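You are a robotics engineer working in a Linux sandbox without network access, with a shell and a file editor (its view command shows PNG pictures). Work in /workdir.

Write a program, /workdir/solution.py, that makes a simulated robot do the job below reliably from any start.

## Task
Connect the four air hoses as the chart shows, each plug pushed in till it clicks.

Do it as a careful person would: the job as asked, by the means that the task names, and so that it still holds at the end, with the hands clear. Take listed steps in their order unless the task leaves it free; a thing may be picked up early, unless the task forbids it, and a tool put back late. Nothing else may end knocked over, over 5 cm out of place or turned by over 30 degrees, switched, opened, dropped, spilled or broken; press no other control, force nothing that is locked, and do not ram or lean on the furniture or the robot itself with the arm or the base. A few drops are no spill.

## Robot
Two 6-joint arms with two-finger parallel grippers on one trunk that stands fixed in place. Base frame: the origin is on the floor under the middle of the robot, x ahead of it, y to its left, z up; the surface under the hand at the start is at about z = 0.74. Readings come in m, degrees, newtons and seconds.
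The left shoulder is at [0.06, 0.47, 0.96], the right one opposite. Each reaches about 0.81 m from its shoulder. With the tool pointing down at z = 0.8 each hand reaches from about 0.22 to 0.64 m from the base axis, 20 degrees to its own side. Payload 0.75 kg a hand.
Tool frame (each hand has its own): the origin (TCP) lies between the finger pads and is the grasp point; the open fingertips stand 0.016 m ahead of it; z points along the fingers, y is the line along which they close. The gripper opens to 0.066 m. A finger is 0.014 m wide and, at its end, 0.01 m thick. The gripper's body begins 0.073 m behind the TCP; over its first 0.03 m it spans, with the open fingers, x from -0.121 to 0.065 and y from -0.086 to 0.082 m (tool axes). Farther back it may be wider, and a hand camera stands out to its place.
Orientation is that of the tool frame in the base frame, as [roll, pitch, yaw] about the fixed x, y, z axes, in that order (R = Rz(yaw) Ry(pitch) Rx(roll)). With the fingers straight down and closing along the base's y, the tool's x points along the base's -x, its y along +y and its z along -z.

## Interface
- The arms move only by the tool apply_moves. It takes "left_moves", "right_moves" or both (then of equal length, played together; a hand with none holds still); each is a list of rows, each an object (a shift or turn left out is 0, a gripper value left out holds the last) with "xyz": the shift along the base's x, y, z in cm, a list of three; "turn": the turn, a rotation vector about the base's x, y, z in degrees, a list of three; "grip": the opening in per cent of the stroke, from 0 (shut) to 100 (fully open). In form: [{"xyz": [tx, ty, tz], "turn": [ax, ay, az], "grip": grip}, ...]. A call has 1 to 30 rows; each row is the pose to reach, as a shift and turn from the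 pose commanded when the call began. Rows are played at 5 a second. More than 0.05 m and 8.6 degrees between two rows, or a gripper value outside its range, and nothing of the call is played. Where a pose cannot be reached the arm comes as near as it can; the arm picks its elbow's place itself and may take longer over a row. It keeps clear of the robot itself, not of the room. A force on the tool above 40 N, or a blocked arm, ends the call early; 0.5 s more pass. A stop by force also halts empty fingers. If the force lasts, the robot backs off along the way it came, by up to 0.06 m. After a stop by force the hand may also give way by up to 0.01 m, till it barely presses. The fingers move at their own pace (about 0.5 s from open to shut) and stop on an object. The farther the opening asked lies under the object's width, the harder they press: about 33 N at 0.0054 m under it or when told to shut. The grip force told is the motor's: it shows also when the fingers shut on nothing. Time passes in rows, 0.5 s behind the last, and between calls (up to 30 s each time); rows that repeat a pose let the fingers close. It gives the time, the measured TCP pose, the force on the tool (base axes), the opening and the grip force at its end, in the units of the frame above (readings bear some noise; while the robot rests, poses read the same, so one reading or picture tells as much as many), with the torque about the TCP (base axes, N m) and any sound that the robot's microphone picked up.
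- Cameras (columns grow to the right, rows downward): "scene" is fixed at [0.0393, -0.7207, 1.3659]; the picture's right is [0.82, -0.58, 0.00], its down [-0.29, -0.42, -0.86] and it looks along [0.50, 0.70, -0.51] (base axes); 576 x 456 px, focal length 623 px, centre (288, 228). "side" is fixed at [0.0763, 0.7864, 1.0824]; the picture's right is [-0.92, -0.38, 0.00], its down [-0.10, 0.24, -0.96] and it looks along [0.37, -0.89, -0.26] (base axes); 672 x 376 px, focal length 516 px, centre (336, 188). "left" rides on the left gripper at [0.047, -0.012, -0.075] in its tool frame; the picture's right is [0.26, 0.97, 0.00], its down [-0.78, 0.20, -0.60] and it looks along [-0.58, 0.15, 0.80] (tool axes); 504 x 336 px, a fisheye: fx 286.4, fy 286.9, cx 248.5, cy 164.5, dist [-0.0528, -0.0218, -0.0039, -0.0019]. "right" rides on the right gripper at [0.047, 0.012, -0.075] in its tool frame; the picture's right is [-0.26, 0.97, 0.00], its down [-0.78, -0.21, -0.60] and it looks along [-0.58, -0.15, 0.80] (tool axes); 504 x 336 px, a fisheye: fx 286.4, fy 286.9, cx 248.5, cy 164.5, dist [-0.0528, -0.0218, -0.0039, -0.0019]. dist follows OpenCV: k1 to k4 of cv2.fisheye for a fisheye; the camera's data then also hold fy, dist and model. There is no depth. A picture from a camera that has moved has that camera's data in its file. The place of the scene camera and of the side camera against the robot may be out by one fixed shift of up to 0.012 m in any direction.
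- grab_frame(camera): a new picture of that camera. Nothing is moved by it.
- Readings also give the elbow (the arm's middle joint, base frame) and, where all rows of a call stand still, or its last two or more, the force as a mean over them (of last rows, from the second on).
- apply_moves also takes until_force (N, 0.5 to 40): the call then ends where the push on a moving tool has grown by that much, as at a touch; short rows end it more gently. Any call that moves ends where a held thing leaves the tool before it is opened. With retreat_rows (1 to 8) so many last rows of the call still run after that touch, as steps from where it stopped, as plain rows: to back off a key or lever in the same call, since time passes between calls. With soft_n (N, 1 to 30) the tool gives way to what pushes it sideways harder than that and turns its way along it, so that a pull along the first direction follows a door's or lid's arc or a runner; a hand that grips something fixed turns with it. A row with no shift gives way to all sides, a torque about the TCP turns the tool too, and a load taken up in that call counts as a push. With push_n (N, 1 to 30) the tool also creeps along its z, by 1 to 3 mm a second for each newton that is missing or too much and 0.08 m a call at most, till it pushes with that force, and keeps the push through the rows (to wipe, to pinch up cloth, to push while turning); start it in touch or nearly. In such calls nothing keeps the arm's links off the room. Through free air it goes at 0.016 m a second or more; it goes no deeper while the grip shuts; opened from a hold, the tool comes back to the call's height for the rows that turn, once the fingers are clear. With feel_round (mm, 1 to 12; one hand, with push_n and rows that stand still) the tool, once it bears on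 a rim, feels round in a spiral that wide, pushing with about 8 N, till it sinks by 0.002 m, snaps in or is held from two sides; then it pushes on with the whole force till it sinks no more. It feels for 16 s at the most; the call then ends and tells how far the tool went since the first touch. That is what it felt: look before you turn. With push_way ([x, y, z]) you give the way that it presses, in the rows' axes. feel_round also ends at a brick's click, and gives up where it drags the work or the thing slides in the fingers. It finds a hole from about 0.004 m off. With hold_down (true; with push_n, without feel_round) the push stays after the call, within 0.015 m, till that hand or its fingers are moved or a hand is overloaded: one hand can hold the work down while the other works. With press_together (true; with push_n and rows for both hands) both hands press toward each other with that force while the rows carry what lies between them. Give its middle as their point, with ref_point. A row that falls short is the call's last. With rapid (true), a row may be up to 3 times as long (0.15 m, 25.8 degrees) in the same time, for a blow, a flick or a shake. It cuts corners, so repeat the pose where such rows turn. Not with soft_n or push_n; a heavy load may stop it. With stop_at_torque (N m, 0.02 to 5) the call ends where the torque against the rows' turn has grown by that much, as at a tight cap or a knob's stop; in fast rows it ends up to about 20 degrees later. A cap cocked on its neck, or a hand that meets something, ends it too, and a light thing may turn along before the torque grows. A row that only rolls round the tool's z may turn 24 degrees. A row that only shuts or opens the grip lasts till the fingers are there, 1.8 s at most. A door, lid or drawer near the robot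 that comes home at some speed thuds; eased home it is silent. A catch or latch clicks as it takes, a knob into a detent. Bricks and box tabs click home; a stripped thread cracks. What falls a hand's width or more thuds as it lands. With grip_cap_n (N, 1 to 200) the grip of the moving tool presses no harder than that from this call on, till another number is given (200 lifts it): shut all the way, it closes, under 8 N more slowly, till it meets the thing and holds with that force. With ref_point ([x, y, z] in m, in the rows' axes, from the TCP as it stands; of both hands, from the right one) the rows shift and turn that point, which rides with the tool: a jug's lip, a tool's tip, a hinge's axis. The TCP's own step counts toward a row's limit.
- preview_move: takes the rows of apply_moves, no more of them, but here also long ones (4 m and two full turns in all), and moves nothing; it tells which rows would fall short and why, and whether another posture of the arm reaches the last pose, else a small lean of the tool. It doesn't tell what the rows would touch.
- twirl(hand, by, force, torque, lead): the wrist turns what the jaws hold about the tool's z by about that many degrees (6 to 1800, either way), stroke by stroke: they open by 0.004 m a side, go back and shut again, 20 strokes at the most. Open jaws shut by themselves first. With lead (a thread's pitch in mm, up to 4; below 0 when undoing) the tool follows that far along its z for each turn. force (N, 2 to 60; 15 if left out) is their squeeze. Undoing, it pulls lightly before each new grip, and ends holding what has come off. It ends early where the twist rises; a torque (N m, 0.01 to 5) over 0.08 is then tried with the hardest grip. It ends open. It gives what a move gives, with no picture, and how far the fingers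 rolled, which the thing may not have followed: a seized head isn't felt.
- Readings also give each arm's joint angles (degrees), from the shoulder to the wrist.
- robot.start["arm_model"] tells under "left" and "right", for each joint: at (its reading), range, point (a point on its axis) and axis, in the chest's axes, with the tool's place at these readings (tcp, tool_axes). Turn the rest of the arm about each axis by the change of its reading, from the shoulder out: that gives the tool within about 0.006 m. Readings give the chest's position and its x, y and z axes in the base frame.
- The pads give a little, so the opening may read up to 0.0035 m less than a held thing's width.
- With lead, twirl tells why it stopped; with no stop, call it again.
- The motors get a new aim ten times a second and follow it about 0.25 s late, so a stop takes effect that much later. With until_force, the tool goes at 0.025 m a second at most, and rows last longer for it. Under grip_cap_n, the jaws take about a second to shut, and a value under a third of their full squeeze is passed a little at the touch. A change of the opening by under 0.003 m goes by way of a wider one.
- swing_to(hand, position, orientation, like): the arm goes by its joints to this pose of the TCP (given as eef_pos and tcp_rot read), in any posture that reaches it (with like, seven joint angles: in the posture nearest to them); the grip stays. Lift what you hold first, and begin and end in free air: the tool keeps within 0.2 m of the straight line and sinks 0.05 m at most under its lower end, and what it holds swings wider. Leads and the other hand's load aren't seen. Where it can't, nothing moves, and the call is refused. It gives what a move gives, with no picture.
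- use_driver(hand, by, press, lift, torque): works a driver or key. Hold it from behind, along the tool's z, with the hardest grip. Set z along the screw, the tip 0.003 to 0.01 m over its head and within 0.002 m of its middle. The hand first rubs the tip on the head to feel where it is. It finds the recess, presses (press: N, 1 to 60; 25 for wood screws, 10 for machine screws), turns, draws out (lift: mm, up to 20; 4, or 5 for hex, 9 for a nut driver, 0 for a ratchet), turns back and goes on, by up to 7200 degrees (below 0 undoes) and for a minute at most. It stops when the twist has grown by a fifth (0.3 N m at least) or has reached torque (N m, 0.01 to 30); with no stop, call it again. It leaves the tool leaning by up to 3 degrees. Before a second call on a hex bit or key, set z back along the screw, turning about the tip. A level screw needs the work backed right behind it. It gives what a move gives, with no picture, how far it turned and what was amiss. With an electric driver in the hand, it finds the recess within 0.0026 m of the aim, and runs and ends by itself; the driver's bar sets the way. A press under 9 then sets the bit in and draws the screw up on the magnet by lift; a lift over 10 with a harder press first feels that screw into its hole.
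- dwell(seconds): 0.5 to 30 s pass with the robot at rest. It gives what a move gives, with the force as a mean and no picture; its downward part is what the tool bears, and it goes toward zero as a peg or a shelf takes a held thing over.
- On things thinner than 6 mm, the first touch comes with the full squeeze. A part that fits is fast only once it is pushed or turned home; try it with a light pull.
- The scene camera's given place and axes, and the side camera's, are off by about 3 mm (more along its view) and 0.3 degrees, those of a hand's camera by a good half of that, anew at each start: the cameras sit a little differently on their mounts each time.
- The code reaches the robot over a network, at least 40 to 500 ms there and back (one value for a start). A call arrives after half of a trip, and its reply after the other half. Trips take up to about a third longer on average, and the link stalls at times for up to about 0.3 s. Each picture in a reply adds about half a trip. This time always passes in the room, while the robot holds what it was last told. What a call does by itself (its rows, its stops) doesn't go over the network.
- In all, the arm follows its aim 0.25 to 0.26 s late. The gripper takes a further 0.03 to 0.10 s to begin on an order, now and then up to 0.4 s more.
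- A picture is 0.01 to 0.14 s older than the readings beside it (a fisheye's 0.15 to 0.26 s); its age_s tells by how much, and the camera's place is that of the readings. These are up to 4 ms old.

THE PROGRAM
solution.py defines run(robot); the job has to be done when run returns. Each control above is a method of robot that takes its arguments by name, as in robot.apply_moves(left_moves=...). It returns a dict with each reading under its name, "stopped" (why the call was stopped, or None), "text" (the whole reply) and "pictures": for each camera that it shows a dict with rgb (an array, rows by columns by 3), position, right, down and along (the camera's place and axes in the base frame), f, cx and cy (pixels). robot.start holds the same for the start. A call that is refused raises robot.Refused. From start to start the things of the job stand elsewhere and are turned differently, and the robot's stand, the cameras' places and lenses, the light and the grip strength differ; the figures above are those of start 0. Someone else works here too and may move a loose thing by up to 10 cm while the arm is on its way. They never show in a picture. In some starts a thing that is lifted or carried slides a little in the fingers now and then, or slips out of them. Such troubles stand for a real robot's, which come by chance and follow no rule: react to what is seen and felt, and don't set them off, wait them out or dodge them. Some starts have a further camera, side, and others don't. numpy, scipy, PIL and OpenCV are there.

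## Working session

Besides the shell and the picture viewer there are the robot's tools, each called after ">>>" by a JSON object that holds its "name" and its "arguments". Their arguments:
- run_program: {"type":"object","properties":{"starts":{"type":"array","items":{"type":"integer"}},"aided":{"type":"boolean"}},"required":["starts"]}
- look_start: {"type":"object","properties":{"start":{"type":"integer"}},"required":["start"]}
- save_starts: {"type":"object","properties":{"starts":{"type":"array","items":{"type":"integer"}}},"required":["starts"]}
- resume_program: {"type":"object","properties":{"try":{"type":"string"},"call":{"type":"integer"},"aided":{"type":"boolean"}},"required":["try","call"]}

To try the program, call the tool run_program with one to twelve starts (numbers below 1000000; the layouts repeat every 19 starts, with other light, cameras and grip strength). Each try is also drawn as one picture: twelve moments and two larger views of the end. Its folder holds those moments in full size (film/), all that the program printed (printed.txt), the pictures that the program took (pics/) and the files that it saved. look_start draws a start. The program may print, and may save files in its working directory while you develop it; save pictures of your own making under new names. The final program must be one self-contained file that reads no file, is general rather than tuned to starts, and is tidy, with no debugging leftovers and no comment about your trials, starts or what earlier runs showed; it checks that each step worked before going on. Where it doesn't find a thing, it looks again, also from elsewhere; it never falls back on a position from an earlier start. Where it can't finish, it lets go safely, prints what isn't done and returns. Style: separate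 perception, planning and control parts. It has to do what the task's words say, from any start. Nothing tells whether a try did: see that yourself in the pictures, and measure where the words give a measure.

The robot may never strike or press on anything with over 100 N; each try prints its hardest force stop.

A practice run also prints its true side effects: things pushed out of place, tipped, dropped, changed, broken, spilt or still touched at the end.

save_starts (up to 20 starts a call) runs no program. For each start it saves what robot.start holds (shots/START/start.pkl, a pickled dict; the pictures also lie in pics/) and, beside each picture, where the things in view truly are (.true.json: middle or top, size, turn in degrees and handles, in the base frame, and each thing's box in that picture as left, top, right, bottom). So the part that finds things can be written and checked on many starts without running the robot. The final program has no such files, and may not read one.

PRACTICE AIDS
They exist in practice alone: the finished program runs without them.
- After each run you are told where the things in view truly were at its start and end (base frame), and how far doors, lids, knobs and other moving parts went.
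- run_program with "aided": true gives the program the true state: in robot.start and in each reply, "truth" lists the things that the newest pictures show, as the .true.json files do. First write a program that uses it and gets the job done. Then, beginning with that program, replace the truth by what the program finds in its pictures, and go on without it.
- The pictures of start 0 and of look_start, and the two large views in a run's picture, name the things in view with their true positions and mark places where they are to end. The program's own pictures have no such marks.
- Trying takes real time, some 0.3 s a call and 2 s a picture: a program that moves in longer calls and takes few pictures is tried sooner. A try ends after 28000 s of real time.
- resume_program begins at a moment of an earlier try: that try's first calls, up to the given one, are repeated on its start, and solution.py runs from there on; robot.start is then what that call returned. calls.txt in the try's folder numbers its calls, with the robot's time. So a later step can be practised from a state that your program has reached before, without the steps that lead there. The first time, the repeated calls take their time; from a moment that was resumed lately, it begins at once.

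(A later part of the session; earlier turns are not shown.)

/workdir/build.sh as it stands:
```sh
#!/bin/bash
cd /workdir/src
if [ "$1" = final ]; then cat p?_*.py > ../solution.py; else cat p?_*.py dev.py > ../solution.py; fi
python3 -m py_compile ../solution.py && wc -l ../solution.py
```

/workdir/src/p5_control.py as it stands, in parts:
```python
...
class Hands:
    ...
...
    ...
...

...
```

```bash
            if np.linalg.norm(twist[:2]) < 0.15 * back + 0.002 and np.linalg.norm(twist[3:]) < 0.15:
                return grasp
            if back < HOVER:
                arm.line(backed(arm.tool, 0.02), backed(grasp.tool, back + 0.02), backed(grasp.tool, back))
            else:
                self.go(arm, backed(grasp.tool, back))
        raise Setback(f"the {plug.colour} plug doesn't stay where it is seen")

    @staticmethod
    def _close_on(arm, colour, pose):
        expected = squared(inverse(arm.tool) @ pose)
        arm.grip(0)
        if not 0.0135 < arm.opening < 0.018:
            raise Setback(f"the fingers closed to {1000 * arm.opening:.1f} mm, not on the {colour} plug alone")
        arm.hold = Hold(expected, False)

    def lay_down(self, arm, plug, spot):
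        def laying_pose():
            tool = spot @ inverse(squared(arm.hold.pose))
            return moved(tool, max(0, TABLE_Z + 0.001 - carry(tool, finger_points(0.02))[:, 2].min()) * Z)

        height = min(CARRY_Z, TABLE_Z + 0.03 + 0.3 * distance(arm.tool, laying_pose()))
        self._carry(arm, moved(laying_pose(), 0.022 * Z), height)
        self.eyes.look_at_held(arm, plug.colour)
        arm.line(laying_pose(), pace=0.006, touching=True)
        plug.pose = spot
        self.let_go(arm)

    @staticmethod
    def let_go(arm):
        arm.hold = None
        arm.grip(0.026)
        arm.line(backed(arm.tool, 0.045))

    # --- inserting ---

    def insert(self, arm, plug):
        """Bring the held plug to its port and push it home; returns whether it clicked."""
        approach = self._approach(arm, plug, 0.0)
        if approach:
            self._carry(arm, approach.tool(-STAND_OFF), CARRY_Z)
        for nudge in self.NUDGES:
            approach = approach and self._sight(arm, plug, approach)
            if approach:
                arm.line(approach.tool(-0.007), pace=0.008)
                approach = self._sight(arm, plug, approach)
            if not approach:
                return False
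            if self._enter(arm, approach, nudge) and self._push_home(arm, approach):
                return True
            arm.line(approach.tool(-0.02), pace=0.006)
        return False

    def _approach(self, arm, plug, roll):
        return arm.hold.firm and self.planner.approach(arm.hand, plug.port, arm.hold.pose, True, roll)

    def _sight(self, arm, plug, approach):
        """The approach anew, by plug and port as one picture shows them."""
        seen = self.eyes.look_at_held(arm, plug.colour)
        approach = self._approach(arm, plug, approach.roll)
        if approach and seen is not None:
            shift = port_pose(seen, plug.port, PLUG_TIP) - port_pose(approach.fixture, plug.port, PLUG_TIP)
            approach.fixture = moved(approach.fixture, shift[:3, 3])
        return approach

    @staticmethod
    def _enter(arm, approach, nudge):
        """Feed the tip in without force; returns whether it went into the bore."""
        arm.line(approach.tool(-0.003, nudge), approach.tool(0.0045, nudge), pace=0.0025, touching=True)
        return approach.tip(arm.tool)[0] > 0.0025

    def _push_home(self, arm, approach):
        """Push harder by steps until the plug clicks; returns whether it did."""
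        for depth, force in self.PUSHES:
            try:
                arm.press(approach.tool(depth), force * approach.fixture[:3, 0])
            except Setback:
                break
            if self.link.heard_click() or np.linalg.norm(arm.force) > 35:
                break
        clicked = self.link.heard_click()
        arm.relax(approach.tool(NIPPLE_LENGTH if clicked else min(approach.tip(arm.tool)[0], NIPPLE_LENGTH)))
        return clicked

    def press_seated(self, port, colour, depth):
        """Take hold of a plug that sits in its port short of home, and push it on."""
        for hand in HANDS:
            approach = self.planner.approach(hand, port, usual_hold())
            if approach:
                arm, tool = self.take_turn(hand), approach.tool(depth)
                self.go(arm, backed(tool, HOVER), 0.03)
                arm.line(backed(tool, 0.02))
                arm.line(tool, pace=0.006)
                try:
                    self._close_on(arm, colour, tool @ approach.held)
                    self._push_home(arm, approach)
                finally:
                    self.let_go(arm)
                return


def look_out(hand, x, y, z, yaw, lean):
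    """A pose to look from, given for the left hand and mirrored for the right one."""
    return frame(tool_axes(*np.radians([SIDE[hand] * yaw, lean])), (x, SIDE[hand] * y, z))


EOF
cat > src/p6_job.py <<'EOF'
# ======================================================================================
# Job
# ======================================================================================

OVERVIEWS = ((0.33, 0.1, 1.0, 0, 38), (0.33, -0.02, 1.0, 0, 38), (0.33, 0.2, 1.02, 0, 38),
             (0.37, 0.08, 0.97, 0, 42))
LOOK_OUTS = (Hands.PARKED, (0.34, 0.2, 0.95, -85, 0), (0.34, 0.12, 0.95, 80, 0), (0.34, 0.3, 0.95, 80, 0),
             (0.24, 0.12, 0.98, 0, -5), (0.25, 0.3, 0.97, 0, -5), (0.26, 0.02, 0.96, 0, 0),
             (0.32, 0.06, 0.94, 0, 12), (0.32, 0.2, 0.94, 0, 12), (0.32, 0.34, 0.94, 0, 12))
HOME_DEPTH = NIPPLE_LENGTH - 0.003
MOST_STEPS = 45


def calibration_poses(hand, fixture):
    """Poses that show the fixture's face from near by and from several sides."""
    side = SIDE[hand]
    for back, y, z, yaw, lean, roll in ((0.15, 0.14, 0.93, 0, 32, 0), (0.11, 0.12, 0.86, 30, 30, 0),
                                        (0.12, 0.1, 0.85, -75, 25, 15), (0.09, 0.17, 0.85, -40, 25, -10),
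                                        (0.08, 0.06, 0.84, 0, 30, -15), (0.08, 0.23, 0.83, 0, 32, 5)):
        place = (fixture[0, 3] - back, side * max(0.02, y + side * fixture[1, 3]), z)
        yield frame(tool_axes(*np.radians([side * yaw, lean, side * roll])), place)


class Job:
    def __init__(self, robot):
        self.link = Link(robot)
        start = robot.start
        chest = frame(nearest_rotation(np.array(start["chest axes"]).T), start["chest position"])
        chains = {hand: Chain(start["arm_model"][hand], chest) for hand in HANDS}
        mounts = {}
        for hand in HANDS:
            data = start["pictures"][hand]
            axes = nearest_rotation(np.array([data["right"], data["down"], data["along"]]).T)
            mounts[hand] = inverse(self.link.read_pose(hand)) @ frame(axes, data["position"])
        self.calibration, self.bench = Calibration(chains, mounts), Bench()
        self.planner = Planner(self.calibration, self.bench)
        self.eyes = Eyes(self.link, self.calibration, self.bench)
        self.hands = Hands(self.link, self.calibration, self.planner, self.eyes)
        self.wiring = {"yellow": (2, 6), "green": (3, 7), "blue": (4, 0), "red": (5, 1)}

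    # --- looking ---

    def stand(self, hand, pose):
        """The arm, brought to this pose with open fingers; None if it doesn't get there."""
        arm = self.hands.arms[hand]
        if distance(arm.tool, pose) < 0.02 and np.linalg.norm(twist_between(arm.tool, pose)[3:]) < 0.15:
            return arm
        if not self.planner.reaches(hand, pose) or self.planner.clearance(pose, FULL_OPENING) < 0.025:
            return None
        try:
            self.hands.go(self.hands.take_turn(hand), pose, FULL_OPENING)
        except Setback as setback:
            print(setback)
            return None
        return arm

    def look_from(self, hand, pose):
        arm = self.stand(hand, pose)
        if arm:
            self.eyes.look(arm)

    def calibrate(self, hand):
        for place in OVERVIEWS:
            self.look_from(hand, look_out(hand, *place))
            if self.calibration.count(hand):
                break
        for pose in calibration_poses(hand, self.calibration.fixture):
            self.look_from(hand, pose)

    def survey(self, most_views):
        """Look over the table until all loose plugs are seen, each time from where most is to be learnt."""
        views = [(hand, look_out(hand, *place)) for hand in HANDS for place in LOOK_OUTS]
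        for _ in range(most_views):
            if self.bench.accounted_for():
                return
            self.look_from(*views.pop(np.argmax([self._promise(*view) for view in views])))

    def _promise(self, hand, pose):
        """What a view is likely to add, less the effort of getting there."""
        stale = [plug.pose[:3, 3] for plug in self.bench.loose if plug not in self.bench.fresh]
        missing = sum(map(self.bench.wanted, COLOURS)) - len(self.bench.loose)
        cells = self.bench.grid[::8, ::8][~self.bench.surveyed[::8, ::8]]
        cells = cells[(np.abs(cells[:, 0] - self.calibration.fixture[0, 3] + 0.15) < 0.15)
                      & (np.abs(cells[:, 1]) < 0.45)]
        shown = self.eyes.would_show(hand, pose, np.vstack([*stale, cells]))
        other = self.hands.arms[HANDS[1 - HANDS.index(hand)]]
        effort = distance(self.hands.arms[hand].tool, pose)
        if effort > 0.02:
            effort += distance(other.tool, look_out(other.hand, *Hands.PARKED))
        return shown[:len(stale)].sum() + (0.1 + missing) * shown[len(stale):].sum() / 400 - effort

    # --- working ---

    def work(self, plug, grasp):
        """Take a plug and put it into its port or, if this hand can't, lay it down for a better grasp."""
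        arm, origin = self.hands.arms[grasp.hand], plug.pose
        self.planner.handed_over = None
        try:
            self.hands.pick(plug, grasp)
            if self.hands.insert(arm, plug):
                self.hands.let_go(arm)
            else:
                if grasp.direct:
                    self.planner.failures.append(grasp.manner)
                spot = self.planner.best_spot(plug, arm.hand, arm.hold)
                self.hands.lay_down(arm, plug, origin if spot is None else spot)
                self.planner.handed_over = plug.port
                return
        except Setback as setback:
            print(setback)
            self.planner.failures.append(grasp.manner)
            self._free_hand(arm, plug, origin)
        finally:
            self.bench.disturb()
        if distance(arm.tool, port_pose(self.calibration.fixture, plug.port)) < 0.1:
            self.check_ports(arm, {plug.port: plug.colour})

    def _free_hand(self, arm, plug, origin):
        """After a setback: put back what the hand still holds, open it and draw it away."""
        if arm.hold and arm.opening > 0.012:
            try:
                return self.hands.lay_down(arm, plug, origin)
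            except Setback as setback:
                print(setback)
        try:
            self.hands.let_go(arm)
        except Setback as setback:
            print(setback)

    def check_ports(self, arm, colours):
        """See which of these ports hold their plugs and note it; returns the ports that were in view."""
        depths = self.eyes.look_at_ports(arm, colours)
        for port, depth in depths.items():
            self.bench.home.pop(port, None)
            if depth is not None:
                self.bench.loose = [plug for plug in self.bench.loose if plug.port != port]
                if depth < HOME_DEPTH:
                    self.hands.press_seated(port, colours[port], depth)
                self.bench.home[port] = colours[port]
        return set(depths)

    def run(self):
        for hand in HANDS:
            self.calibrate(hand)
        for _ in range(MOST_STEPS):
            if len(self.bench.home) == len(PORT_Y):
                break
            self.survey(4)
            step = self.planner.next_step(self.wiring)
            if step is None:
                self.bench.disturb()
                self.survey(2 * len(LOOK_OUTS))
                step = self.planner.next_step(self.wiring)
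            if step is None:
                break
            self.work(*step)
        for hand in HANDS:
            self.hands.park(hand)


def run(robot):
    Job(robot).run()
EOF
cat > src/dev.py <<'EOF'


# ---- development wrapper (not part of the final program) ----
import pickle, time, traceback, builtins
np.set_printoptions(precision=2, suppress=True, linewidth=200)
LOG = []; _OUT = []; _SUM = []; _STATE = []
def _n(): return len(LOG) - 1
def _log(*a): _OUT.append(' '.join(map(str, a)))
def print(*a): _log('!!', *a); _SUM.append('#%d ' % _n() + ' '.join(map(str, a))[:110])
class _Rec:
    def __init__(s, r): s._r = r; s.start = r.start; s.Refused = r.Refused; LOG.append(('start', {}, r.start))
    def __getattr__(s, k):
        f = getattr(s._r, k)
        def g(**a):
            try: r = f(**a)
            except s.Refused as e: _log('REFUSED', k, e); raise
            LOG.append((k, a, r))
            for l in r['text'].splitlines():
                if l.startswith('heard'): _log('      #%d' % _n(), l)
            return r
        return g
def _pose(T):
    return '(%.4f %.4f %.4f) yaw %.1f pitch %.1f' % (*T[:3, 3], np.degrees(heading(T)), np.degrees(np.arcsin(T[2, 0])))
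def _wrap(cls, name, after=None, before=None):
    f = getattr(cls, name); static = isinstance(cls.__dict__[name], staticmethod)
    def g(*a, **k):
        if before: before(*a, **k)
        t = time.process_time(); r = f(*a, **k)
        _CPU[name] = _CPU.get(name, 0) + time.process_time() - t
        if after: after(r, *a, **k)
        return r
    setattr(cls, name, staticmethod(g) if static else g)
_CPU = {}
def _follow(r, s, path, *a, **k):
    g = s.calibration.tool(s.hand, path[-1])
    _log('      #%d %s t=%.0f' % (_n(), s.hand[0], s.link.readings['time_s']), s.tool[:3, 3] * 1000, 'miss', (s.tool - g)[:3, 3] * 1000, 'bias', np.degrees(s.bias), 'F', s.force, 'w', s.opening)
_wrap(Arm, 'follow', _follow)
_wrap(Arm, 'press', lambda r, s, g, f: _log('      #%d press %.0f' % (_n(), np.linalg.norm(f)), 'miss', (s.tool - g)[:3, 3] * 1000, np.degrees(twist_between(g, s.tool)[3:]), 'lack', np.degrees(s.aim - s.joints), 'F', s.force, 'w', s.opening))
_wrap(Arm, 'grip', lambda r, s, o: _log('      #%d grip' % _n(), o, s.opening, 'F', s.force, _pose(s.tool)))
def _loc(r, s, arm, *a, **k):
    c = s.calibration
    _log('    #%d locate' % _n(), arm.hand, None if r is None else twist_between(c.fixture, r) * ([1000] * 3 + [57.3] * 3), _pose(c.fixture), np.degrees(c.offsets(arm.hand)))
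_wrap(Eyes, 'locate', _loc)
def _plugs(r): return '; '.join('%s%s %.3f %.3f %.3f %.0f l%.1f' % (p.colour[0], '' if p.port is None else p.port, *p.pose[:3, 3], np.degrees(heading(p.pose)), p.lead) for p in r)
_wrap(Eyes, 'look', lambda r, s, arm: _log('    #%d plugs' % _n(), _plugs(r)))
def _pic(r, s, arm): _STATE.append(dict(n=_n(), hand=arm.hand, camera=r.camera, tool=r.tool, opening=arm.opening, fixture=s.calibration.fixture, home=dict(s.bench.home), hold=arm.hold and arm.hold.pose, values=s.calibration.values, loose=[(p.colour, p.pose, p.port) for p in s.bench.loose]))
_wrap(Eyes, 'picture', _pic)
_wrap(Eyes, 'look_at_held', lambda r, s, arm, c: _log('    #%d held' % _n(), arm.hold.pose[:3, 3] * 1000, 'lean %.1f yaw %.1f' % (np.degrees(np.arctan2(arm.hold.pose[2, 0], -arm.hold.pose[0, 0])), np.degrees(arm.hold.pose[1, 0])), 'firm', arm.hold.firm, 'w', arm.opening))
_wrap(Eyes, 'look_at_ports', lambda r, s, arm, c: _log('    #%d PORTS' % _n(), {p: d and round(d * 1000, 1) for p, d in r.items()}))
def _g(g): return '%s cost %.1f crowd %.1f direct %d' % (g.manner, g.cost, g.crowding, g.direct)
def _step(r, s, w):
    _log('STEP #%d' % _n(), r and (r[0].colour, _pose(r[0].pose), _g(r[1]))); _log('   known', _plugs(s.bench.loose), 'stale', [p.port for p in s.bench.loose if p not in s.bench.fresh])
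    if r: _SUM.append('%s%d%s' % (r[0].colour[0], r[0].port, r[1].hand[0].upper()))
_wrap(Planner, 'next_step', _step)
_wrap(Planner, 'best_spot'); _wrap(Job, 'survey'); _wrap(Planner, 'route')
_wrap(Hands, '_regard', lambda r, s, arm, p, g, b: _log('  REGARD', _g(r), _pose(p.pose)))
_wrap(Hands, 'lay_down', None, lambda s, arm, p, spot: (_log('  LAY', _pose(spot)), _SUM.append('lay')))
_wrap(Hands, '_sight', lambda r, s, arm, p, a: _log('  SIGHT', r and (r.tip(arm.tool) * 1000, round(np.degrees(r.roll)))))
_wrap(Hands, '_enter', lambda r, arm, a, n: (_log('  ENTER', r, a.tip(arm.tool) * 1000, 'nudge', n * 1000), r or _SUM.append('miss')))
_wrap(Hands, '_push_home', lambda r, s, arm, a: (_log('  PUSH', r, a.tip(arm.tool) * 1000), _SUM.append('click' if r else 'NOCLICK')))
_wrap(Hands, 'press_seated', None, lambda s, *a: print('press_seated', a))
_run = run
def run(robot):
    try: _run(_Rec(robot))
    except Exception: print(traceback.format_exc()[-300:]); _log(traceback.format_exc())
    finally:
        _log('cpu', {k: round(v) for k, v in _CPU.items()})
        open('log.txt', 'w').write('\n'.join(_OUT) + '\n'); builtins.print(' '.join(_SUM)[-900:])
        pickle.dump(_STATE, open('state.pkl', 'wb'))
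        pickle.dump([(k, a, dict(r, pictures={c: {n: v for n, v in p.items() if n != 'rgb'} for c, p in r['pictures'].items()})) for k, a, r in LOG], open('log.pkl', 'wb'))
EOF
./build.sh
cat > t_plan.py <<'EOF'
import pickle,time,sys
src=''.join(open('src/'+f).read() for f in sorted(__import__('os').listdir('src')) if f[0]=='p')
exec(src)
from cam import truth
np.set_printoptions(precision=2,suppress=True,linewidth=190)
YC=dict(zip(range(19),[0,.1,-.05,0,-.1,.05,.05,.05,-.05,0,-.1,0,0,-.05,-.1,0,-.05,0,-.1]))
WIRING={'yellow':(2,6),'green':(3,7),'blue':(4,0),'red':(5,1)}
class R: pass
for n in map(int,sys.argv[1:]):
    r=R(); r.start=pickle.load(open(f'shots/{n}/start.pkl','rb')); job=Job(r); cal,b,pl=job.calibration,job.bench,job.planner
    cal.values[24]=(0.555 if n in(9,11,12,15,17) else 0.505)-0.53; cal.values[25]=YC[n]
    for t in truth(n):
        if 'plug' in t['name']:
            c=t['name'].split()[0]; yaw=np.radians((t['yaw']+90)%180-90+(90 if c in('yellow','green') else -90))
            b.loose.append(Plug(c,twisted(lying_pose(*t['centre'][:2],yaw),np.r_[-0.003,0,0,0,0,0]),1,0.2))
    print('layout',n,len(b.loose),cal.fixture[:2,3], [pl.reaches(h,look_out(h,*p)) for h in HANDS[:1] for p in LOOK_OUTS])
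    t=time.time(); print(np.array([job._promise('left',look_out('left',*p)) for p in LOOK_OUTS]),time.time()-t)
    for k in range(20):
        t=time.time(); st=pl.next_step(WIRING)
        if st is None: print('   STUCK' if b.loose else '   done',[(p.colour,p.pose[:2,3]) for p in b.loose]); break
        p,g=st; held=squared(inverse(g.tool)@p.pose); firm=abs(g.manner[4])<15
        a=firm and pl.approach(g.hand,p.port,held,True); t1=time.time()
        spot=None if a else pl.best_spot(p,g.hand,Hold(held,firm))
        print('  ',p.colour,p.pose[:2,3],'%.0f'%np.degrees(heading(p.pose)),g.manner,'%.1f'%g.cost,g.direct,'roll',a and round(np.degrees(a.roll)),'' if spot is None else ('spot',spot[:2,3],round(np.degrees(heading(spot)))),'%.1fs %.1fs'%(t1-t,time.time()-t1))
        pl.handed_over=None
        if a: b.loose.remove(p); b.home[p.port]=p.colour
        elif spot is None: print('NO SPOT'); break
        else: p.pose=spot; pl.handed_over=p.port
EOF
python3 t_plan.py 0 1 4 9 12
```

```text
1769 ../solution.py
layout 0 8 [0.51 0.  ] [np.True_, np.True_, np.True_, np.True_, np.True_, np.True_, np.True_, np.True_, np.True_, np.True_]
[ 3.61  5.73  3.72 -0.38  4.68  1.63  4.63  5.68  1.71  1.59] 0.6198234558105469
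   green [ 0.47 -0.18] 107 (7, 'right', 0.031, 28, 14, 180) 7.9 False roll None ('spot', array([ 0.42, -0.26]), 75) 0.8s 0.6s
   green [ 0.42 -0.26] 75 (7, 'right', 0.031, 28, 0, 0) 0.0 True roll 0  0.3s 0.0s
   red [0.44 0.11] -115 (1, 'left', 0.031, 8, 7, 0) 5.7 False roll None ('spot', array([0.44, 0.1 ]), 0) 0.3s 0.6s
   red [0.44 0.1 ] 0 (1, 'left', 0.031, 28, 0, 0) 0.0 True roll 0  0.1s 0.0s
   yellow [ 0.38 -0.07] 94 (6, 'right', 0.031, 28, 0, 0) 0.0 True roll 0  0.1s 0.0s
   blue [0.32 0.15] -76 (0, 'left', 0.031, 28, 0, 0) 0.0 True roll 0  0.1s 0.0s
   green [ 0.42 -0.19] 106 (3, 'right', 0.031, 22, 0, 0) 0.7 True roll 8  0.4s 0.0s
   red [0.39 0.14] -116 (5, 'left', 0.031, 28, 0, 0) 0.8 True roll -16  0.1s 0.0s
   yellow [ 0.32 -0.07] 94 (2, 'right', 0.031, 28, 0, 0) 0.8 True roll 16  0.1s 0.0s
   blue [0.27 0.14] -76 (4, 'left', 0.031, 35, -7, 0) 1.0 True roll 0  0.1s 0.0s
   done []
layout 1 8 [0.51 0.1 ] [np.True_, np.True_, np.True_, np.True_, np.True_, np.True_, np.True_, np.True_, np.True_, np.True_]
[ 3.54  6.61  2.6  -0.47  4.65  2.6   3.57  4.58  5.61  2.52] 0.47611045837402344
   green [ 0.47 -0.09] 90 (7, 'right', 0.031, 28, -14, 0) 1.9 True roll 0  0.3s 0.0s
   red [0.46 0.24] -86 (1, 'left', 0.031, 28, 21, 0) 7.6 False roll False ('spot', array([0.42, 0.3 ]), -75) 0.8s 0.7s
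   red [0.42 0.3 ] -75 (1, 'left', 0.031, 28, 0, 0) 0.0 True roll 0  0.4s 0.0s
   yellow [0.42 0.04] 89 (6, 'right', 0.031, 28, 0, 0) 0.0 True roll 0  0.1s 0.0s
   blue [0.34 0.19] -64 (0, 'left', 0.031, 16, 0, 0) 0.6 True roll 0  0.2s 0.0s
   green [ 0.42 -0.09] 90 (3, 'right', 0.031, 28, 0, 0) 4.0 False roll None ('spot', array([ 0.44, -0.02]), 0) 0.1s 0.8s
   green [ 0.44 -0.02] 0 (3, 'left', 0.031, 28, 0, 0) 0.0 True roll 0  0.1s 0.0s
   red [0.4  0.24] -86 (5, 'left', 0.031, 28, 0, 0) 0.0 True roll 0  0.3s 0.0s
   yellow [0.37 0.05] 89 (2, 'left', 0.031, 16, 0, 0) 0.6 True roll 0  0.1s 0.0s
   blue [0.28 0.16] -64 (4, 'left', 0.031, 16, 0, 0) 0.6 True roll 0  0.1s 0.0s
   done []
layout 4 8 [ 0.51 -0.1 ] [np.True_, np.True_, np.True_, np.True_, np.True_, np.True_, np.True_, np.True_, np.True_, np.True_]
[-0.43  3.71 -0.23 -0.42  3.82  1.64  6.84  0.81  0.71 -0.45] 0.42722463607788086
   green [ 0.43 -0.26] 108 (7, 'right', 0.031, 28, -14, 0) 2.4 True roll -8  0.4s 0.0s
   red [ 0.39 -0.02] -70 (1, 'left', 0.031, 28, 0, 0) 0.0 True roll 0  0.1s 0.0s
   yellow [ 0.33 -0.18] 71 (6, 'right', 0.031, 28, 0, 0) 0.0 True roll 0  0.2s 0.0s
   blue [0.32 0.05] -80 (0, 'left', 0.031, 28, 0, 0) 0.0 True roll 0  0.1s 0.0s
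   green [ 0.37 -0.28] 108 (3, 'right', 0.031, 28, 0, 0) 0.0 True roll 0  0.3s 0.0s
   red [ 0.34 -0.03] -70 (5, 'right', 0.031, 22, 0, 0) 0.3 True roll 0  0.1s 0.0s
   yellow [ 0.27 -0.16] 70 (2, 'right', 0.031, 16, 0, 0) 0.6 True roll 0  0.1s 0.0s
   blue [0.27 0.04] -80 (4, 'left', 0.031, 22, 0, 0) 4.3 False roll None ('spot', array([0.3 , 0.02]), 0) 0.1s 0.7s
   blue [0.3  0.02] 0 (4, 'right', 0.031, 28, 0, 0) 0.0 True roll 0  0.1s 0.0s
   done []
layout 9 8 [0.56 0.  ] [np.True_, np.True_, np.True_, np.True_, np.True_, np.True_, np.True_, np.True_, np.True_, np.True_]
[ 2.62  5.76  0.78 -0.38  3.77  0.66  5.75  5.79  3.76  2.61] 0.5020267963409424
   green [ 0.52 -0.12] 113 (7, 'right', 0.031, 35, 0, -160) 9.1 False roll None ('spot', array([ 0.42, -0.18]), 0) 1.3s 1.1s
   green [ 0.42 -0.18] 0 (7, 'right', 0.031, 28, 0, 0) 0.0 True roll 0  0.3s 0.0s
   yellow [ 0.47 -0.05] 102 (6, 'right', 0.031, 28, -7, 0) 0.7 True roll 0  0.1s 0.0s
   red [0.46 0.12] -66 (1, 'left', 0.031, 28, 0, 0) 0.0 True roll 0  0.2s 0.0s
   blue [0.4  0.02] -112 (0, 'left', 0.031, 28, 0, 0) 0.0 True roll 0  0.1s 0.0s
   green [ 0.47 -0.14] 112 (3, 'right', 0.031, 28, -14, 0) 2.8 True roll 16  0.4s 0.0s
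   yellow [ 0.41 -0.06] 102 (2, 'right', 0.031, 28, 0, 0) 4.0 False roll 30  0.2s 0.0s
   red [0.41 0.1 ] -61 (5, 'left', 0.031, 28, 0, 0) 4.0 False roll -30  0.1s 0.0s
   blue [0.35 0.05] -113 (4, 'left', 0.031, 35, 0, 0) 0.8 True roll -8  0.1s 0.0s
   done []
layout 12 8 [0.56 0.  ] [np.True_, np.True_, np.True_, np.True_, np.True_, np.True_, np.True_, np.True_, np.True_, np.True_]
[ 0.61  3.7  -0.32 -0.4   3.71  0.65  3.67  4.69  3.69  0.59] 0.4675939083099365
   red [0.52 0.19] -87 (1, 'left', 0.031, 16, 14, 0) 2.5 True roll 0  0.4s 0.0s
   green [ 0.5 -0.2] 59 (7, 'right', 0.031, 28, 0, 0) 0.0 True roll 0  0.3s 0.0s
   blue [0.42 0.02] -114 (0, 'left', 0.031, 28, 0, 0) 0.0 True roll 0  0.1s 0.0s
   yellow [ 0.38 -0.18] 36 (6, 'right', 0.031, 16, 0, 0) 0.6 True roll 0  0.3s 0.0s
   red [0.46 0.19] -87 (5, 'left', 0.031, 28, 0, 0) 4.0 False roll -30  0.3s 0.0s
   green [ 0.46 -0.17] 83 (3, 'right', 0.031, 35, 0, 0) 0.8 True roll 8  0.3s 0.0s
   blue [0.37 0.04] -114 (4, 'left', 0.031, 35, 0, 0) 0.8 True roll -8  0.1s 0.0s
   yellow [ 0.34 -0.21] 107 (2, 'right', 0.031, 28, 0, 0) 4.0 False roll 30  0.3s 0.0s
   done []
```

```bash
cd /workdir && python3 - <<'EOF'
p='src/p5_control.py'; s=open(p).read()
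s=s.replace('''    def insert(self, arm, plug):
        """Bring the held plug to its port and push it home; returns whether it clicked."""
        approach = self._approach(arm, plug, 0.0)
''','''    def insert(self, arm, plug, planned):
        """Bring the held plug to its port and push it home; returns whether it clicked."""
        approach = arm.hold.firm and self.planner.approach(arm.hand, plug.port, arm.hold.pose, tight=planned)
''')
s=s.replace('''    def _approach(self, arm, plug, roll):
        return arm.hold.firm and self.planner.approach(arm.hand, plug.port, arm.hold.pose, True, roll)

''','')
s=s.replace('''        approach = self._approach(arm, plug, approach.roll)
''','''        approach = arm.hold.firm and self.planner.approach(arm.hand, plug.port, arm.hold.pose, True, approach.roll)
''')
open(p,'w').write(s)
p='src/p6_job.py'; s=open(p).read()
s=s.replace("self.hands.insert(arm, plug):","self.hands.insert(arm, plug, grasp.direct):")
open(p,'w').write(s)
EOF
./build.sh
```

```text
1766 ../solution.py
```

>>> {"name": "run_program", "arguments": {"starts": [0,1,9], "aided": true}}

```text
start 0: the program ran to its end; ended at 2948 s after 1591 calls; force stops 0; side effects: none; picture: runs/010_start0/film.png
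truly, at the start (base frame, m): blue air hose middle [0.273, 0.272, 0.743]; blue hose plug middle [0.27, 0.139, 0.748], turned 14.0 degrees; blue hose plug middle [0.325, 0.15, 0.748], turned 14.0 degrees; yellow air hose middle [0.351, -0.194, 0.743]; yellow hose plug middle [0.321, -0.065, 0.748], turned 4.0 degrees; yellow hose plug middle [0.377, -0.064, 0.748], turned 4.0 degrees; red air hose middle [0.458, 0.248, 0.743]; red hose plug middle [0.392, 0.139, 0.748], turned -26.0 degrees; red hose plug middle [0.442, 0.112, 0.748], turned -25.0 degrees; green air hose middle [0.467, -0.31, 0.743]; green hose plug middle [0.418, -0.189, 0.748], turned 16.0 degrees; green hose plug middle [0.472, -0.175, 0.748], turned 17.0 degrees
truly, at the end (base frame, m): blue air hose middle [0.318, 0.269, 0.751]; blue hose plug middle [0.313, 0.109, 0.748], turned 22.0 degrees; blue hose plug middle [0.494, 0.285, 0.78], turned -142.0 degrees; yellow air hose middle [0.378, -0.053, 0.758]; yellow hose plug middle [0.494, 0.066, 0.78], turned 88.0 degrees; yellow hose plug middle [0.494, -0.172, 0.78], turned 47.0 degrees; red air hose middle [0.379, 0.043, 0.757]; red hose plug middle [0.494, -0.066, 0.78], turned 99.0 degrees; red hose plug middle [0.494, 0.172, 0.78], turned 171.0 degrees; green air hose middle [0.352, -0.187, 0.752]; green hose plug middle [0.448, -0.105, 0.748], turned -93.0 degrees; green hose plug middle [0.494, -0.285, 0.78], turned 70.0 degrees
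miss miss miss miss lay y2R miss miss miss miss miss miss lay y2L lay y2L miss miss miss miss miss miss lay y2L lay y2R miss miss miss miss miss miss lay y2R click b4L lay b4L lay b4L miss miss miss miss miss miss lay b4L miss miss miss miss miss miss lay b4L miss miss miss miss miss miss lay b4L miss miss miss miss miss miss lay b4L miss miss miss miss miss miss lay g3R #1418 the fingers closed to 0.0 mm, not on the green plug alone g3R #1428 the fingers closed to 0.0 mm, not on the green plug alone g3R lay #1442 there is no clear way for the right hand lay #1442 there is no clear way for the right hand g3R lay #1454 there is no clear way for the right hand lay #1454 there is no clear way for the right hand g3R lay #1466 there is no clear way for the right hand lay #1466 there is no clear way for the right hand g3R lay g3R lay g3R miss miss miss lay g3R miss miss miss miss miss miss lay

start 1: the program ran to its end; ended at 1866 s after 907 calls; force stops 0; side effects: none; picture: runs/010_start1/film.png
truly, at the start (base frame, m): blue air hose middle [0.261, 0.292, 0.743]; blue hose plug middle [0.286, 0.161, 0.748], turned 26.0 degrees; blue hose plug middle [0.338, 0.183, 0.748], turned 26.0 degrees; yellow air hose middle [0.375, -0.081, 0.743]; yellow hose plug middle [0.366, 0.05, 0.748], turned -1.0 degrees; yellow hose plug middle [0.422, 0.046, 0.748], turned -1.0 degrees; red air hose middle [0.426, 0.365, 0.743]; red hose plug middle [0.4, 0.234, 0.748], turned 4.0 degrees; red hose plug middle [0.456, 0.235, 0.748], turned 4.0 degrees; green air hose middle [0.44, -0.215, 0.743]; green hose plug middle [0.417, -0.084, 0.748], turned 0.0 degrees; green hose plug middle [0.473, -0.086, 0.748], turned 0.0 degrees
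truly, at the end (base frame, m): blue air hose middle [0.392, 0.234, 0.76]; blue hose plug middle [0.494, 0.078, 0.78], turned 155.0 degrees; blue hose plug middle [0.494, 0.385, 0.78], turned -109.0 degrees; yellow air hose middle [0.384, 0.031, 0.759]; yellow hose plug middle [0.494, 0.166, 0.78], turned -49.0 degrees; yellow hose plug middle [0.494, -0.072, 0.78], turned 50.0 degrees; red air hose middle [0.383, 0.425, 0.747]; red hose plug middle [0.405, 0.298, 0.748], turned 16.0 degrees; red hose plug middle [0.403, 0.3, 0.765], turned 57.0 degrees; green air hose middle [0.393, -0.022, 0.762]; green hose plug middle [0.494, 0.122, 0.78], turned 51.0 degrees; green hose plug middle [0.494, -0.185, 0.78], turned -1.0 degrees
1L #655 the red plug isn't where it was r1L #668 the red plug isn't where it was r1L #679 the red plug isn't where it was r1L #690 the red plug isn't where it was r1L #703 the red plug isn't where it was r1L #714 the red plug isn't where it was r1L #725 the red plug isn't where it was r1L #738 the red plug isn't where it was r1L #749 the red plug isn't where it was r1L #760 the red plug isn't where it was r1L #773 the red plug isn't where it was r1L #784 the red plug isn't where it was r1L #795 the red plug isn't where it was r1L #806 the red plug isn't where it was r1L #819 the red plug isn't where it was r1L #830 the red plug isn't where it was r1L #841 the red plug isn't where it was r1L #854 the red plug isn't where it was r1L #865 the red plug isn't where it was r1L #878 the red plug isn't where it was r1L #893 the red plug isn't where it was r1L #904 the red plug isn't where it was

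start 9: the program ran to its end; ended at 1863 s after 1083 calls; force stops 0; side effects: none; picture: runs/010_start9/film.png
truly, at the start (base frame, m): blue air hose middle [0.378, 0.158, 0.746]; blue hose plug middle [0.349, 0.046, 0.748], turned -23.0 degrees; blue hose plug middle [0.4, 0.022, 0.748], turned -22.0 degrees; yellow air hose middle [0.46, -0.179, 0.743]; yellow hose plug middle [0.412, -0.054, 0.748], turned 12.0 degrees; yellow hose plug middle [0.468, -0.046, 0.748], turned 12.0 degrees; red air hose middle [0.39, 0.224, 0.743]; red hose plug middle [0.411, 0.093, 0.748], turned 29.0 degrees; red hose plug middle [0.463, 0.113, 0.748], turned 24.0 degrees; green air hose middle [0.511, -0.258, 0.744]; green hose plug middle [0.464, -0.141, 0.748], turned 22.0 degrees; green hose plug middle [0.517, -0.122, 0.748], turned 23.0 degrees
truly, at the end (base frame, m): blue air hose middle [0.386, 0.186, 0.753]; blue hose plug middle [0.403, 0.013, 0.748], turned -58.0 degrees; blue hose plug middle [0.544, 0.285, 0.78], turned -143.0 degrees; yellow air hose middle [0.375, -0.182, 0.751]; yellow hose plug middle [0.365, -0.03, 0.748], turned -29.0 degrees; yellow hose plug middle [0.542, -0.172, 0.78], turned 83.0 degrees; red air hose middle [0.427, 0.056, 0.762]; red hose plug middle [0.543, -0.066, 0.78], turned -97.0 degrees; red hose plug middle [0.544, 0.172, 0.78], turned -153.0 degrees; green air hose middle [0.456, -0.175, 0.774]; green hose plug middle [0.493, -0.148, 0.748], turned -106.0 degrees; green hose plug middle [0.542, -0.284, 0.78], turned 89.0 degrees
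s lay b4L miss miss miss miss miss miss lay b4R lay b4L miss miss miss miss miss miss lay b4L miss miss miss miss miss miss lay r5L lay r5R miss miss miss miss click g3R miss miss miss miss miss miss lay g3R miss miss miss miss miss miss lay g3R lay g3R lay #723 there is no clear way for the right hand lay #723 there is no clear way for the right hand y2R #733 the fingers closed to 3.8 mm, not on the yellow plug alone y2R lay y2R #760 the fingers closed to 18.2 mm, not on the yellow plug alone g3R #774 the right arm: stopped in row 12 (right hand): the arm was blocked; the commanded pose is now the measured one lay #774 there is no clear way for the right hand y2R #783 the yellow plug isn't where it was y2R #789 the yellow plug isn't where it was y2R lay y2R lay y2L lay y2L lay y2L lay y2L lay y2R lay y2R lay y2R lay y2R lay y2R lay y2R lay y2R lay y2R lay y2R lay y2R lay y2R lay y2R lay
```

```bash
cd /workdir; grep -n "STEP\|SIGHT\|ENTER\|PUSH\|PORTS\|held\|!!\|LAY" runs/010_start0/log.txt | cut -c1-200 | head -120; tail -1 runs/010_start0/log.txt
```

```text
48:STEP #34 ('green', '(0.4768 -0.1742 0.7485) yaw 102.8 pitch -1.7', "(7, 'right', 0.031, 28, -14, -15) cost 8.0 crowd 0.0 direct 0")
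62:    #42 held [-1.99  0.01 18.53] lean 29.5 yaw -0.7 firm False w 0.0155
63:  LAY (0.4400 -0.2800 0.7480) yaw 75.0 pitch 0.0
68:    #46 held [-2.04  0.11 18.37] lean 29.7 yaw -0.0 firm False w 0.0155
77:STEP #52 ('green', '(0.4414 -0.2778 0.7479) yaw 73.8 pitch -0.2', "(7, 'right', 0.031, 28, 0, 0) cost 0.0 crowd 0.0 direct 1")
91:    #60 held [-1.13 -0.16 10.83] lean 29.8 yaw -0.2 firm True w 0.0155
95:    #63 held [-0.52  0.02 10.44] lean 29.0 yaw 0.0 firm True w 0.0155
96:  SIGHT (array([-27.58,  -0.18,   0.38]), 0)
99:    #65 held [-0.88 -0.06 10.93] lean 28.2 yaw -0.3 firm True w 0.0155
100:  SIGHT (array([-7.74,  1.02,  0.31]), 0)
102:  ENTER False [ 1.11  0.48 -0.32] nudge [0. 0.]
105:    #68 held [-0.62  0.19 10.23] lean 28.1 yaw -0.4 firm True w 0.0154
106:  SIGHT (array([-17.81,  -1.29,   0.61]), 0)
109:    #70 held [-0.97  0.1  10.66] lean 26.5 yaw 0.2 firm True w 0.0154
110:  SIGHT (array([-8.38, -0.03, -0.18]), 0)
112:  ENTER False [-0.12  1.45 -0.8 ] nudge [0. 0.]
115:    #73 held [-1.25  0.13 11.35] lean 26.3 yaw -0.1 firm True w 0.0154
116:  SIGHT (array([-19.43,  -0.13,   0.04]), 0)
119:    #75 held [-1.18  0.16 10.88] lean 25.6 yaw -0.0 firm True w 0.0154
120:  SIGHT (array([-8.26,  1.24,  0.79]), 0)
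122:  ENTER False [-0.02  0.91 -0.64] nudge [1.2 0. ]
125:    #78 held [-1.07  0.18 10.69] lean 26.8 yaw -0.2 firm True w 0.0154
126:  SIGHT (array([-18.72,  -0.72,   0.01]), 0)
129:    #80 held [-1.27  0.19 10.98] lean 25.5 yaw 0.0 firm True w 0.0154
130:  SIGHT (array([-7.67, -0.32, -1.48]), 0)
132:  ENTER True [3.21 0.57 1.24] nudge [-1.2  0. ]
138:  PUSH True [13.26  0.25  0.71]
142:    #88 PORTS {7: np.float64(14.2)}
147:STEP #91 ('yellow', '(0.3788 -0.0648 0.7480) yaw 91.2 pitch 0.6', "(6, 'right', 0.031, 28, 0, 0) cost 0.0 crowd 0.0 direct 1")
162:    #100 held [-0.59  0.18  9.7 ] lean 28.1 yaw 0.2 firm True w 0.0154
167:    #104 held [-0.25  0.29  9.06] lean 28.3 yaw 0.5 firm True w 0.0154
168:  SIGHT (array([-29.16,  -2.27,  -0.26]), 0)
171:    #106 held [-0.38  0.19  9.32] lean 27.6 yaw 0.5 firm True w 0.0154
172:  SIGHT (array([-8.14,  1.12, -0.44]), 0)
174:  ENTER True [2.54 0.43 0.6 ] nudge [0. 0.]
180:  PUSH True [13.    0.14  0.5 ]
184:    #114 PORTS {6: np.float64(14.1)}
191:STEP #118 ('blue', '(0.3252 0.1548 0.7480) yaw -79.4 pitch -0.3', "(0, 'left', 0.031, 28, 0, 0) cost 0.0 crowd 0.0 direct 1")
205:    #126 held [-0.2   0.43  8.95] lean 30.9 yaw 0.5 firm True w 0.0155
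210:    #130 held [-0.29  0.55  8.83] lean 29.6 yaw 0.3 firm True w 0.0154
211:  SIGHT (array([-27.67,   0.45,   2.08]), 0)
214:    #132 held [-0.03  0.51  8.56] lean 28.9 yaw 0.2 firm True w 0.0154
215:  SIGHT (array([-7.55, -2.35, -0.41]), 0)
217:  ENTER False [-0.21 -0.52 -0.71] nudge [0. 0.]
220:    #135 held [-0.47  0.62  8.97] lean 28.3 yaw 0.3 firm True w 0.0154
221:  SIGHT (array([-18.85,   1.  ,   0.39]), 0)
224:    #137 held [-0.05  0.47  8.34] lean 28.1 yaw 0.4 firm True w 0.0154
225:  SIGHT (array([-7.33, -1.07, -0.08]), 0)
227:  ENTER True [ 2.75 -0.06  0.53] nudge [0. 0.]
233:  PUSH True [12.05 -0.17  0.73]
237:    #145 PORTS {0: np.float64(13.0)}
243:STEP #148 ('green', '(0.4279 -0.2185 0.7479) yaw 42.6 pitch -0.3', "(3, 'right', 0.031, 22, 0, 0) cost 0.7 crowd 0.0 direct 1")
258:    #157 held [0.88 0.43 9.71] lean 24.8 yaw -0.3 firm True w 0.0155
263:    #161 held [ 0.26  0.28 10.64] lean 24.3 yaw -0.1 firm True w 0.0155
264:  SIGHT (array([-26.45,  -1.36,  -0.02]), 8)
267:    #163 held [ 0.04  0.26 10.56] lean 24.9 yaw -0.7 firm True w 0.0155
268:  SIGHT (array([-7.48, -0.74, -1.02]), 8)
270:  ENTER False [-0.69  0.91 -1.51] nudge [0. 0.]
273:    #166 held [ 0.01  0.23 10.34] lean 24.7 yaw -0.5 firm True w 0.0155
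274:  SIGHT (array([-18.66,  -0.4 ,   0.17]), 8)
277:    #168 held [-0.32  0.12 10.68] lean 22.5 yaw 0.3 firm True w 0.0155
278:  SIGHT (array([-7.31, -1.37, -0.49]), 8)
280:  ENTER False [-1.08  0.96 -4.07] nudge [0. 0.]
283:    #171 held [-0.36  0.1  10.78] lean 24.0 yaw -0.2 firm True w 0.0155
284:  SIGHT (array([-20.61,  -0.65,  -2.98]), 8)
287:    #173 held [-0.22  0.1  10.41] lean 24.2 yaw -0.4 firm True w 0.0155
288:  SIGHT (array([-8.74, -0.22, -0.7 ]), 8)
290:  ENTER False [-0.49  2.2  -0.47] nudge [1.2 0. ]
293:    #176 held [-0.39  0.08 10.65] lean 23.9 yaw -0.6 firm True w 0.0154
294:  SIGHT (array([-18.31,  -0.3 ,   1.42]), 8)
297:    #178 held [-0.18  0.09 10.47] lean 23.7 yaw -0.6 firm True w 0.0154
298:  SIGHT (array([-7.81, -1.16, -1.96]), 8)
300:  ENTER False [ 0.21  1.22 -0.07] nudge [-1.2  0. ]
303:    #181 held [-0.08  0.17  9.96] lean 24.6 yaw -0.8 firm True w 0.0154
304:  SIGHT (array([-20.11,   1.4 ,   2.66]), 8)
307:    #183 held [-0.21  0.11 10.22] lean 23.7 yaw -0.6 firm True w 0.0154
308:  SIGHT (array([-7.87, -0.99, -2.17]), 8)
310:  ENTER False [0.39 1.05 0.19] nudge [0.  1.2]
313:    #186 held [0.02 0.19 9.65] lean 25.1 yaw -0.9 firm True w 0.0154
314:  SIGHT (array([-19.89,  -0.13,  -0.39]), 8)
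317:    #188 held [-0.22  0.15 10.02] lean 23.2 yaw -0.6 firm True w 0.0154
318:  SIGHT (array([-5.76, -0.02,  0.73]), 8)
320:  ENTER False [-1.43  2.35 -3.65] nudge [ 0.  -1.2]
322:  LAY (0.4400 -0.1000 0.7480) yaw 0.0 pitch 0.0
327:    #194 held [-0.17  0.13 10.14] lean 24.1 yaw -0.6 firm True w 0.0154
335:STEP #200 ('green', '(0.4924 -0.1259 0.7479) yaw -16.0 pitch 0.0', "(3, 'right', 0.028, 35, 0, 0) cost 4.8 crowd 3.2 direct 1")
350:    #209 held [-2.48  0.07 16.4 ] lean 36.0 yaw -0.6 firm False w 0.0157
351:  LAY (0.4400 -0.1000 0.7480) yaw -25.0 pitch 0.0
352:!! there is no clear way for the right hand
353:  LAY (0.4924 -0.1259 0.7479) yaw -16.0 pitch 0.0
354:!! there is no clear way for the right hand
361:STEP #214 ('red', '(0.4432 0.1181 0.7476) yaw -117.2 pitch 0.7', "(1, 'left', 0.028, 8, 7, 0) cost 10.9 crowd 4.0 direct 0")
375:    #222 held [-2.35  0.64 15.62] lean 8.8 yaw -0.2 firm False w 0.0153
376:  LAY (0.4200 0.0800 0.7480) yaw -75.0 pitch 0.0
381:    #226 held [-2.66  0.74 16.46] lean 8.1 yaw -0.3 firm False w 0.0153
388:STEP #231 ('red', '(0.4182 0.0800 0.7478) yaw -104.8 pitch -0.4', "(1, 'left', 0.031, 28, 0, 0) cost 0.0 crowd 0.0 direct 1")
402:    #239 held [-2.42  0.44 11.42] lean 28.6 yaw 0.6 firm True w 0.0154
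407:    #243 held [-2.37  0.46 11.42] lean 28.1 yaw -0.2 firm True w 0.0153
408:  SIGHT (array([-28.51,   1.36,  -1.84]), 0)
411:    #245 held [-2.14  0.36 11.01] lean 28.7 yaw 0.2 firm True w 0.0153
412:  SIGHT (array([-6.97, -1.48,  1.56]), 0)
414:  ENTER False [-0.73 -0.58 -0.26] nudge [0. 0.]
417:    #248 held [-2.31  0.4  11.32] lean 28.2 yaw -0.0 firm True w 0.0153
418:  SIGHT (array([-19.32,   0.15,   0.28]), 0)
421:    #250 held [-2.16  0.37 11.08] lean 28.5 yaw 0.3 firm True w 0.0153
422:  SIGHT (array([-7.43, -0.11,  0.14]), 0)
424:  ENTER False [-0.89 -0.55  0.03] nudge [0. 0.]
427:    #253 held [-2.29  0.39 11.3 ] lean 28.2 yaw 0.0 firm True w 0.0153
428:  SIGHT (array([-19.81,  -0.32,   0.23]), 0)
431:    #255 held [-2.13  0.33 11.01] lean 28.6 yaw 0.3 firm True w 0.0153
432:  SIGHT (array([-7.48,  0.71, -0.15]), 0)
434:  ENTER False [-0.24 -0.45 -0.13] nudge [1.2 0. ]
437:    #258 held [-2.25  0.34 10.98] lean 27.2 yaw 0.1 firm True w 0.0153
438:  SIGHT (array([-19.45,  -0.45,   0.88]), 0)
441:    #260 held [-2.17  0.32 10.93] lean 27.3 yaw 0.2 firm True w 0.0153
442:  SIGHT (array([-7.03, -0.62,  0.21]), 0)
444:  ENTER False [-2.19 -2.83 -2.78] nudge [-1.2  0. ]
447:    #263 held [-2.33  0.38 11.22] lean 26.9 yaw -0.0 firm True w 0.0153
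448:  SIGHT (array([-19.77,   0.38,  -0.11]), 0)
451:    #265 held [-2.25  0.32 11.07] lean 27.0 yaw 0.1 firm True w 0.0153
cpu {'route': 8, 'follow': 21, 'picture': 39, 'locate': 366, 'look': 153, 'survey': 134, 'next_step': 44, '_regard': 116, 'grip': 0, 'look_at_held': 346, 'best_spot': 42, 'lay_down': 29, '_sight': 286, '_enter': 6, 'press': 0, '_push_home': 0, 'look_at_ports': 4}
```

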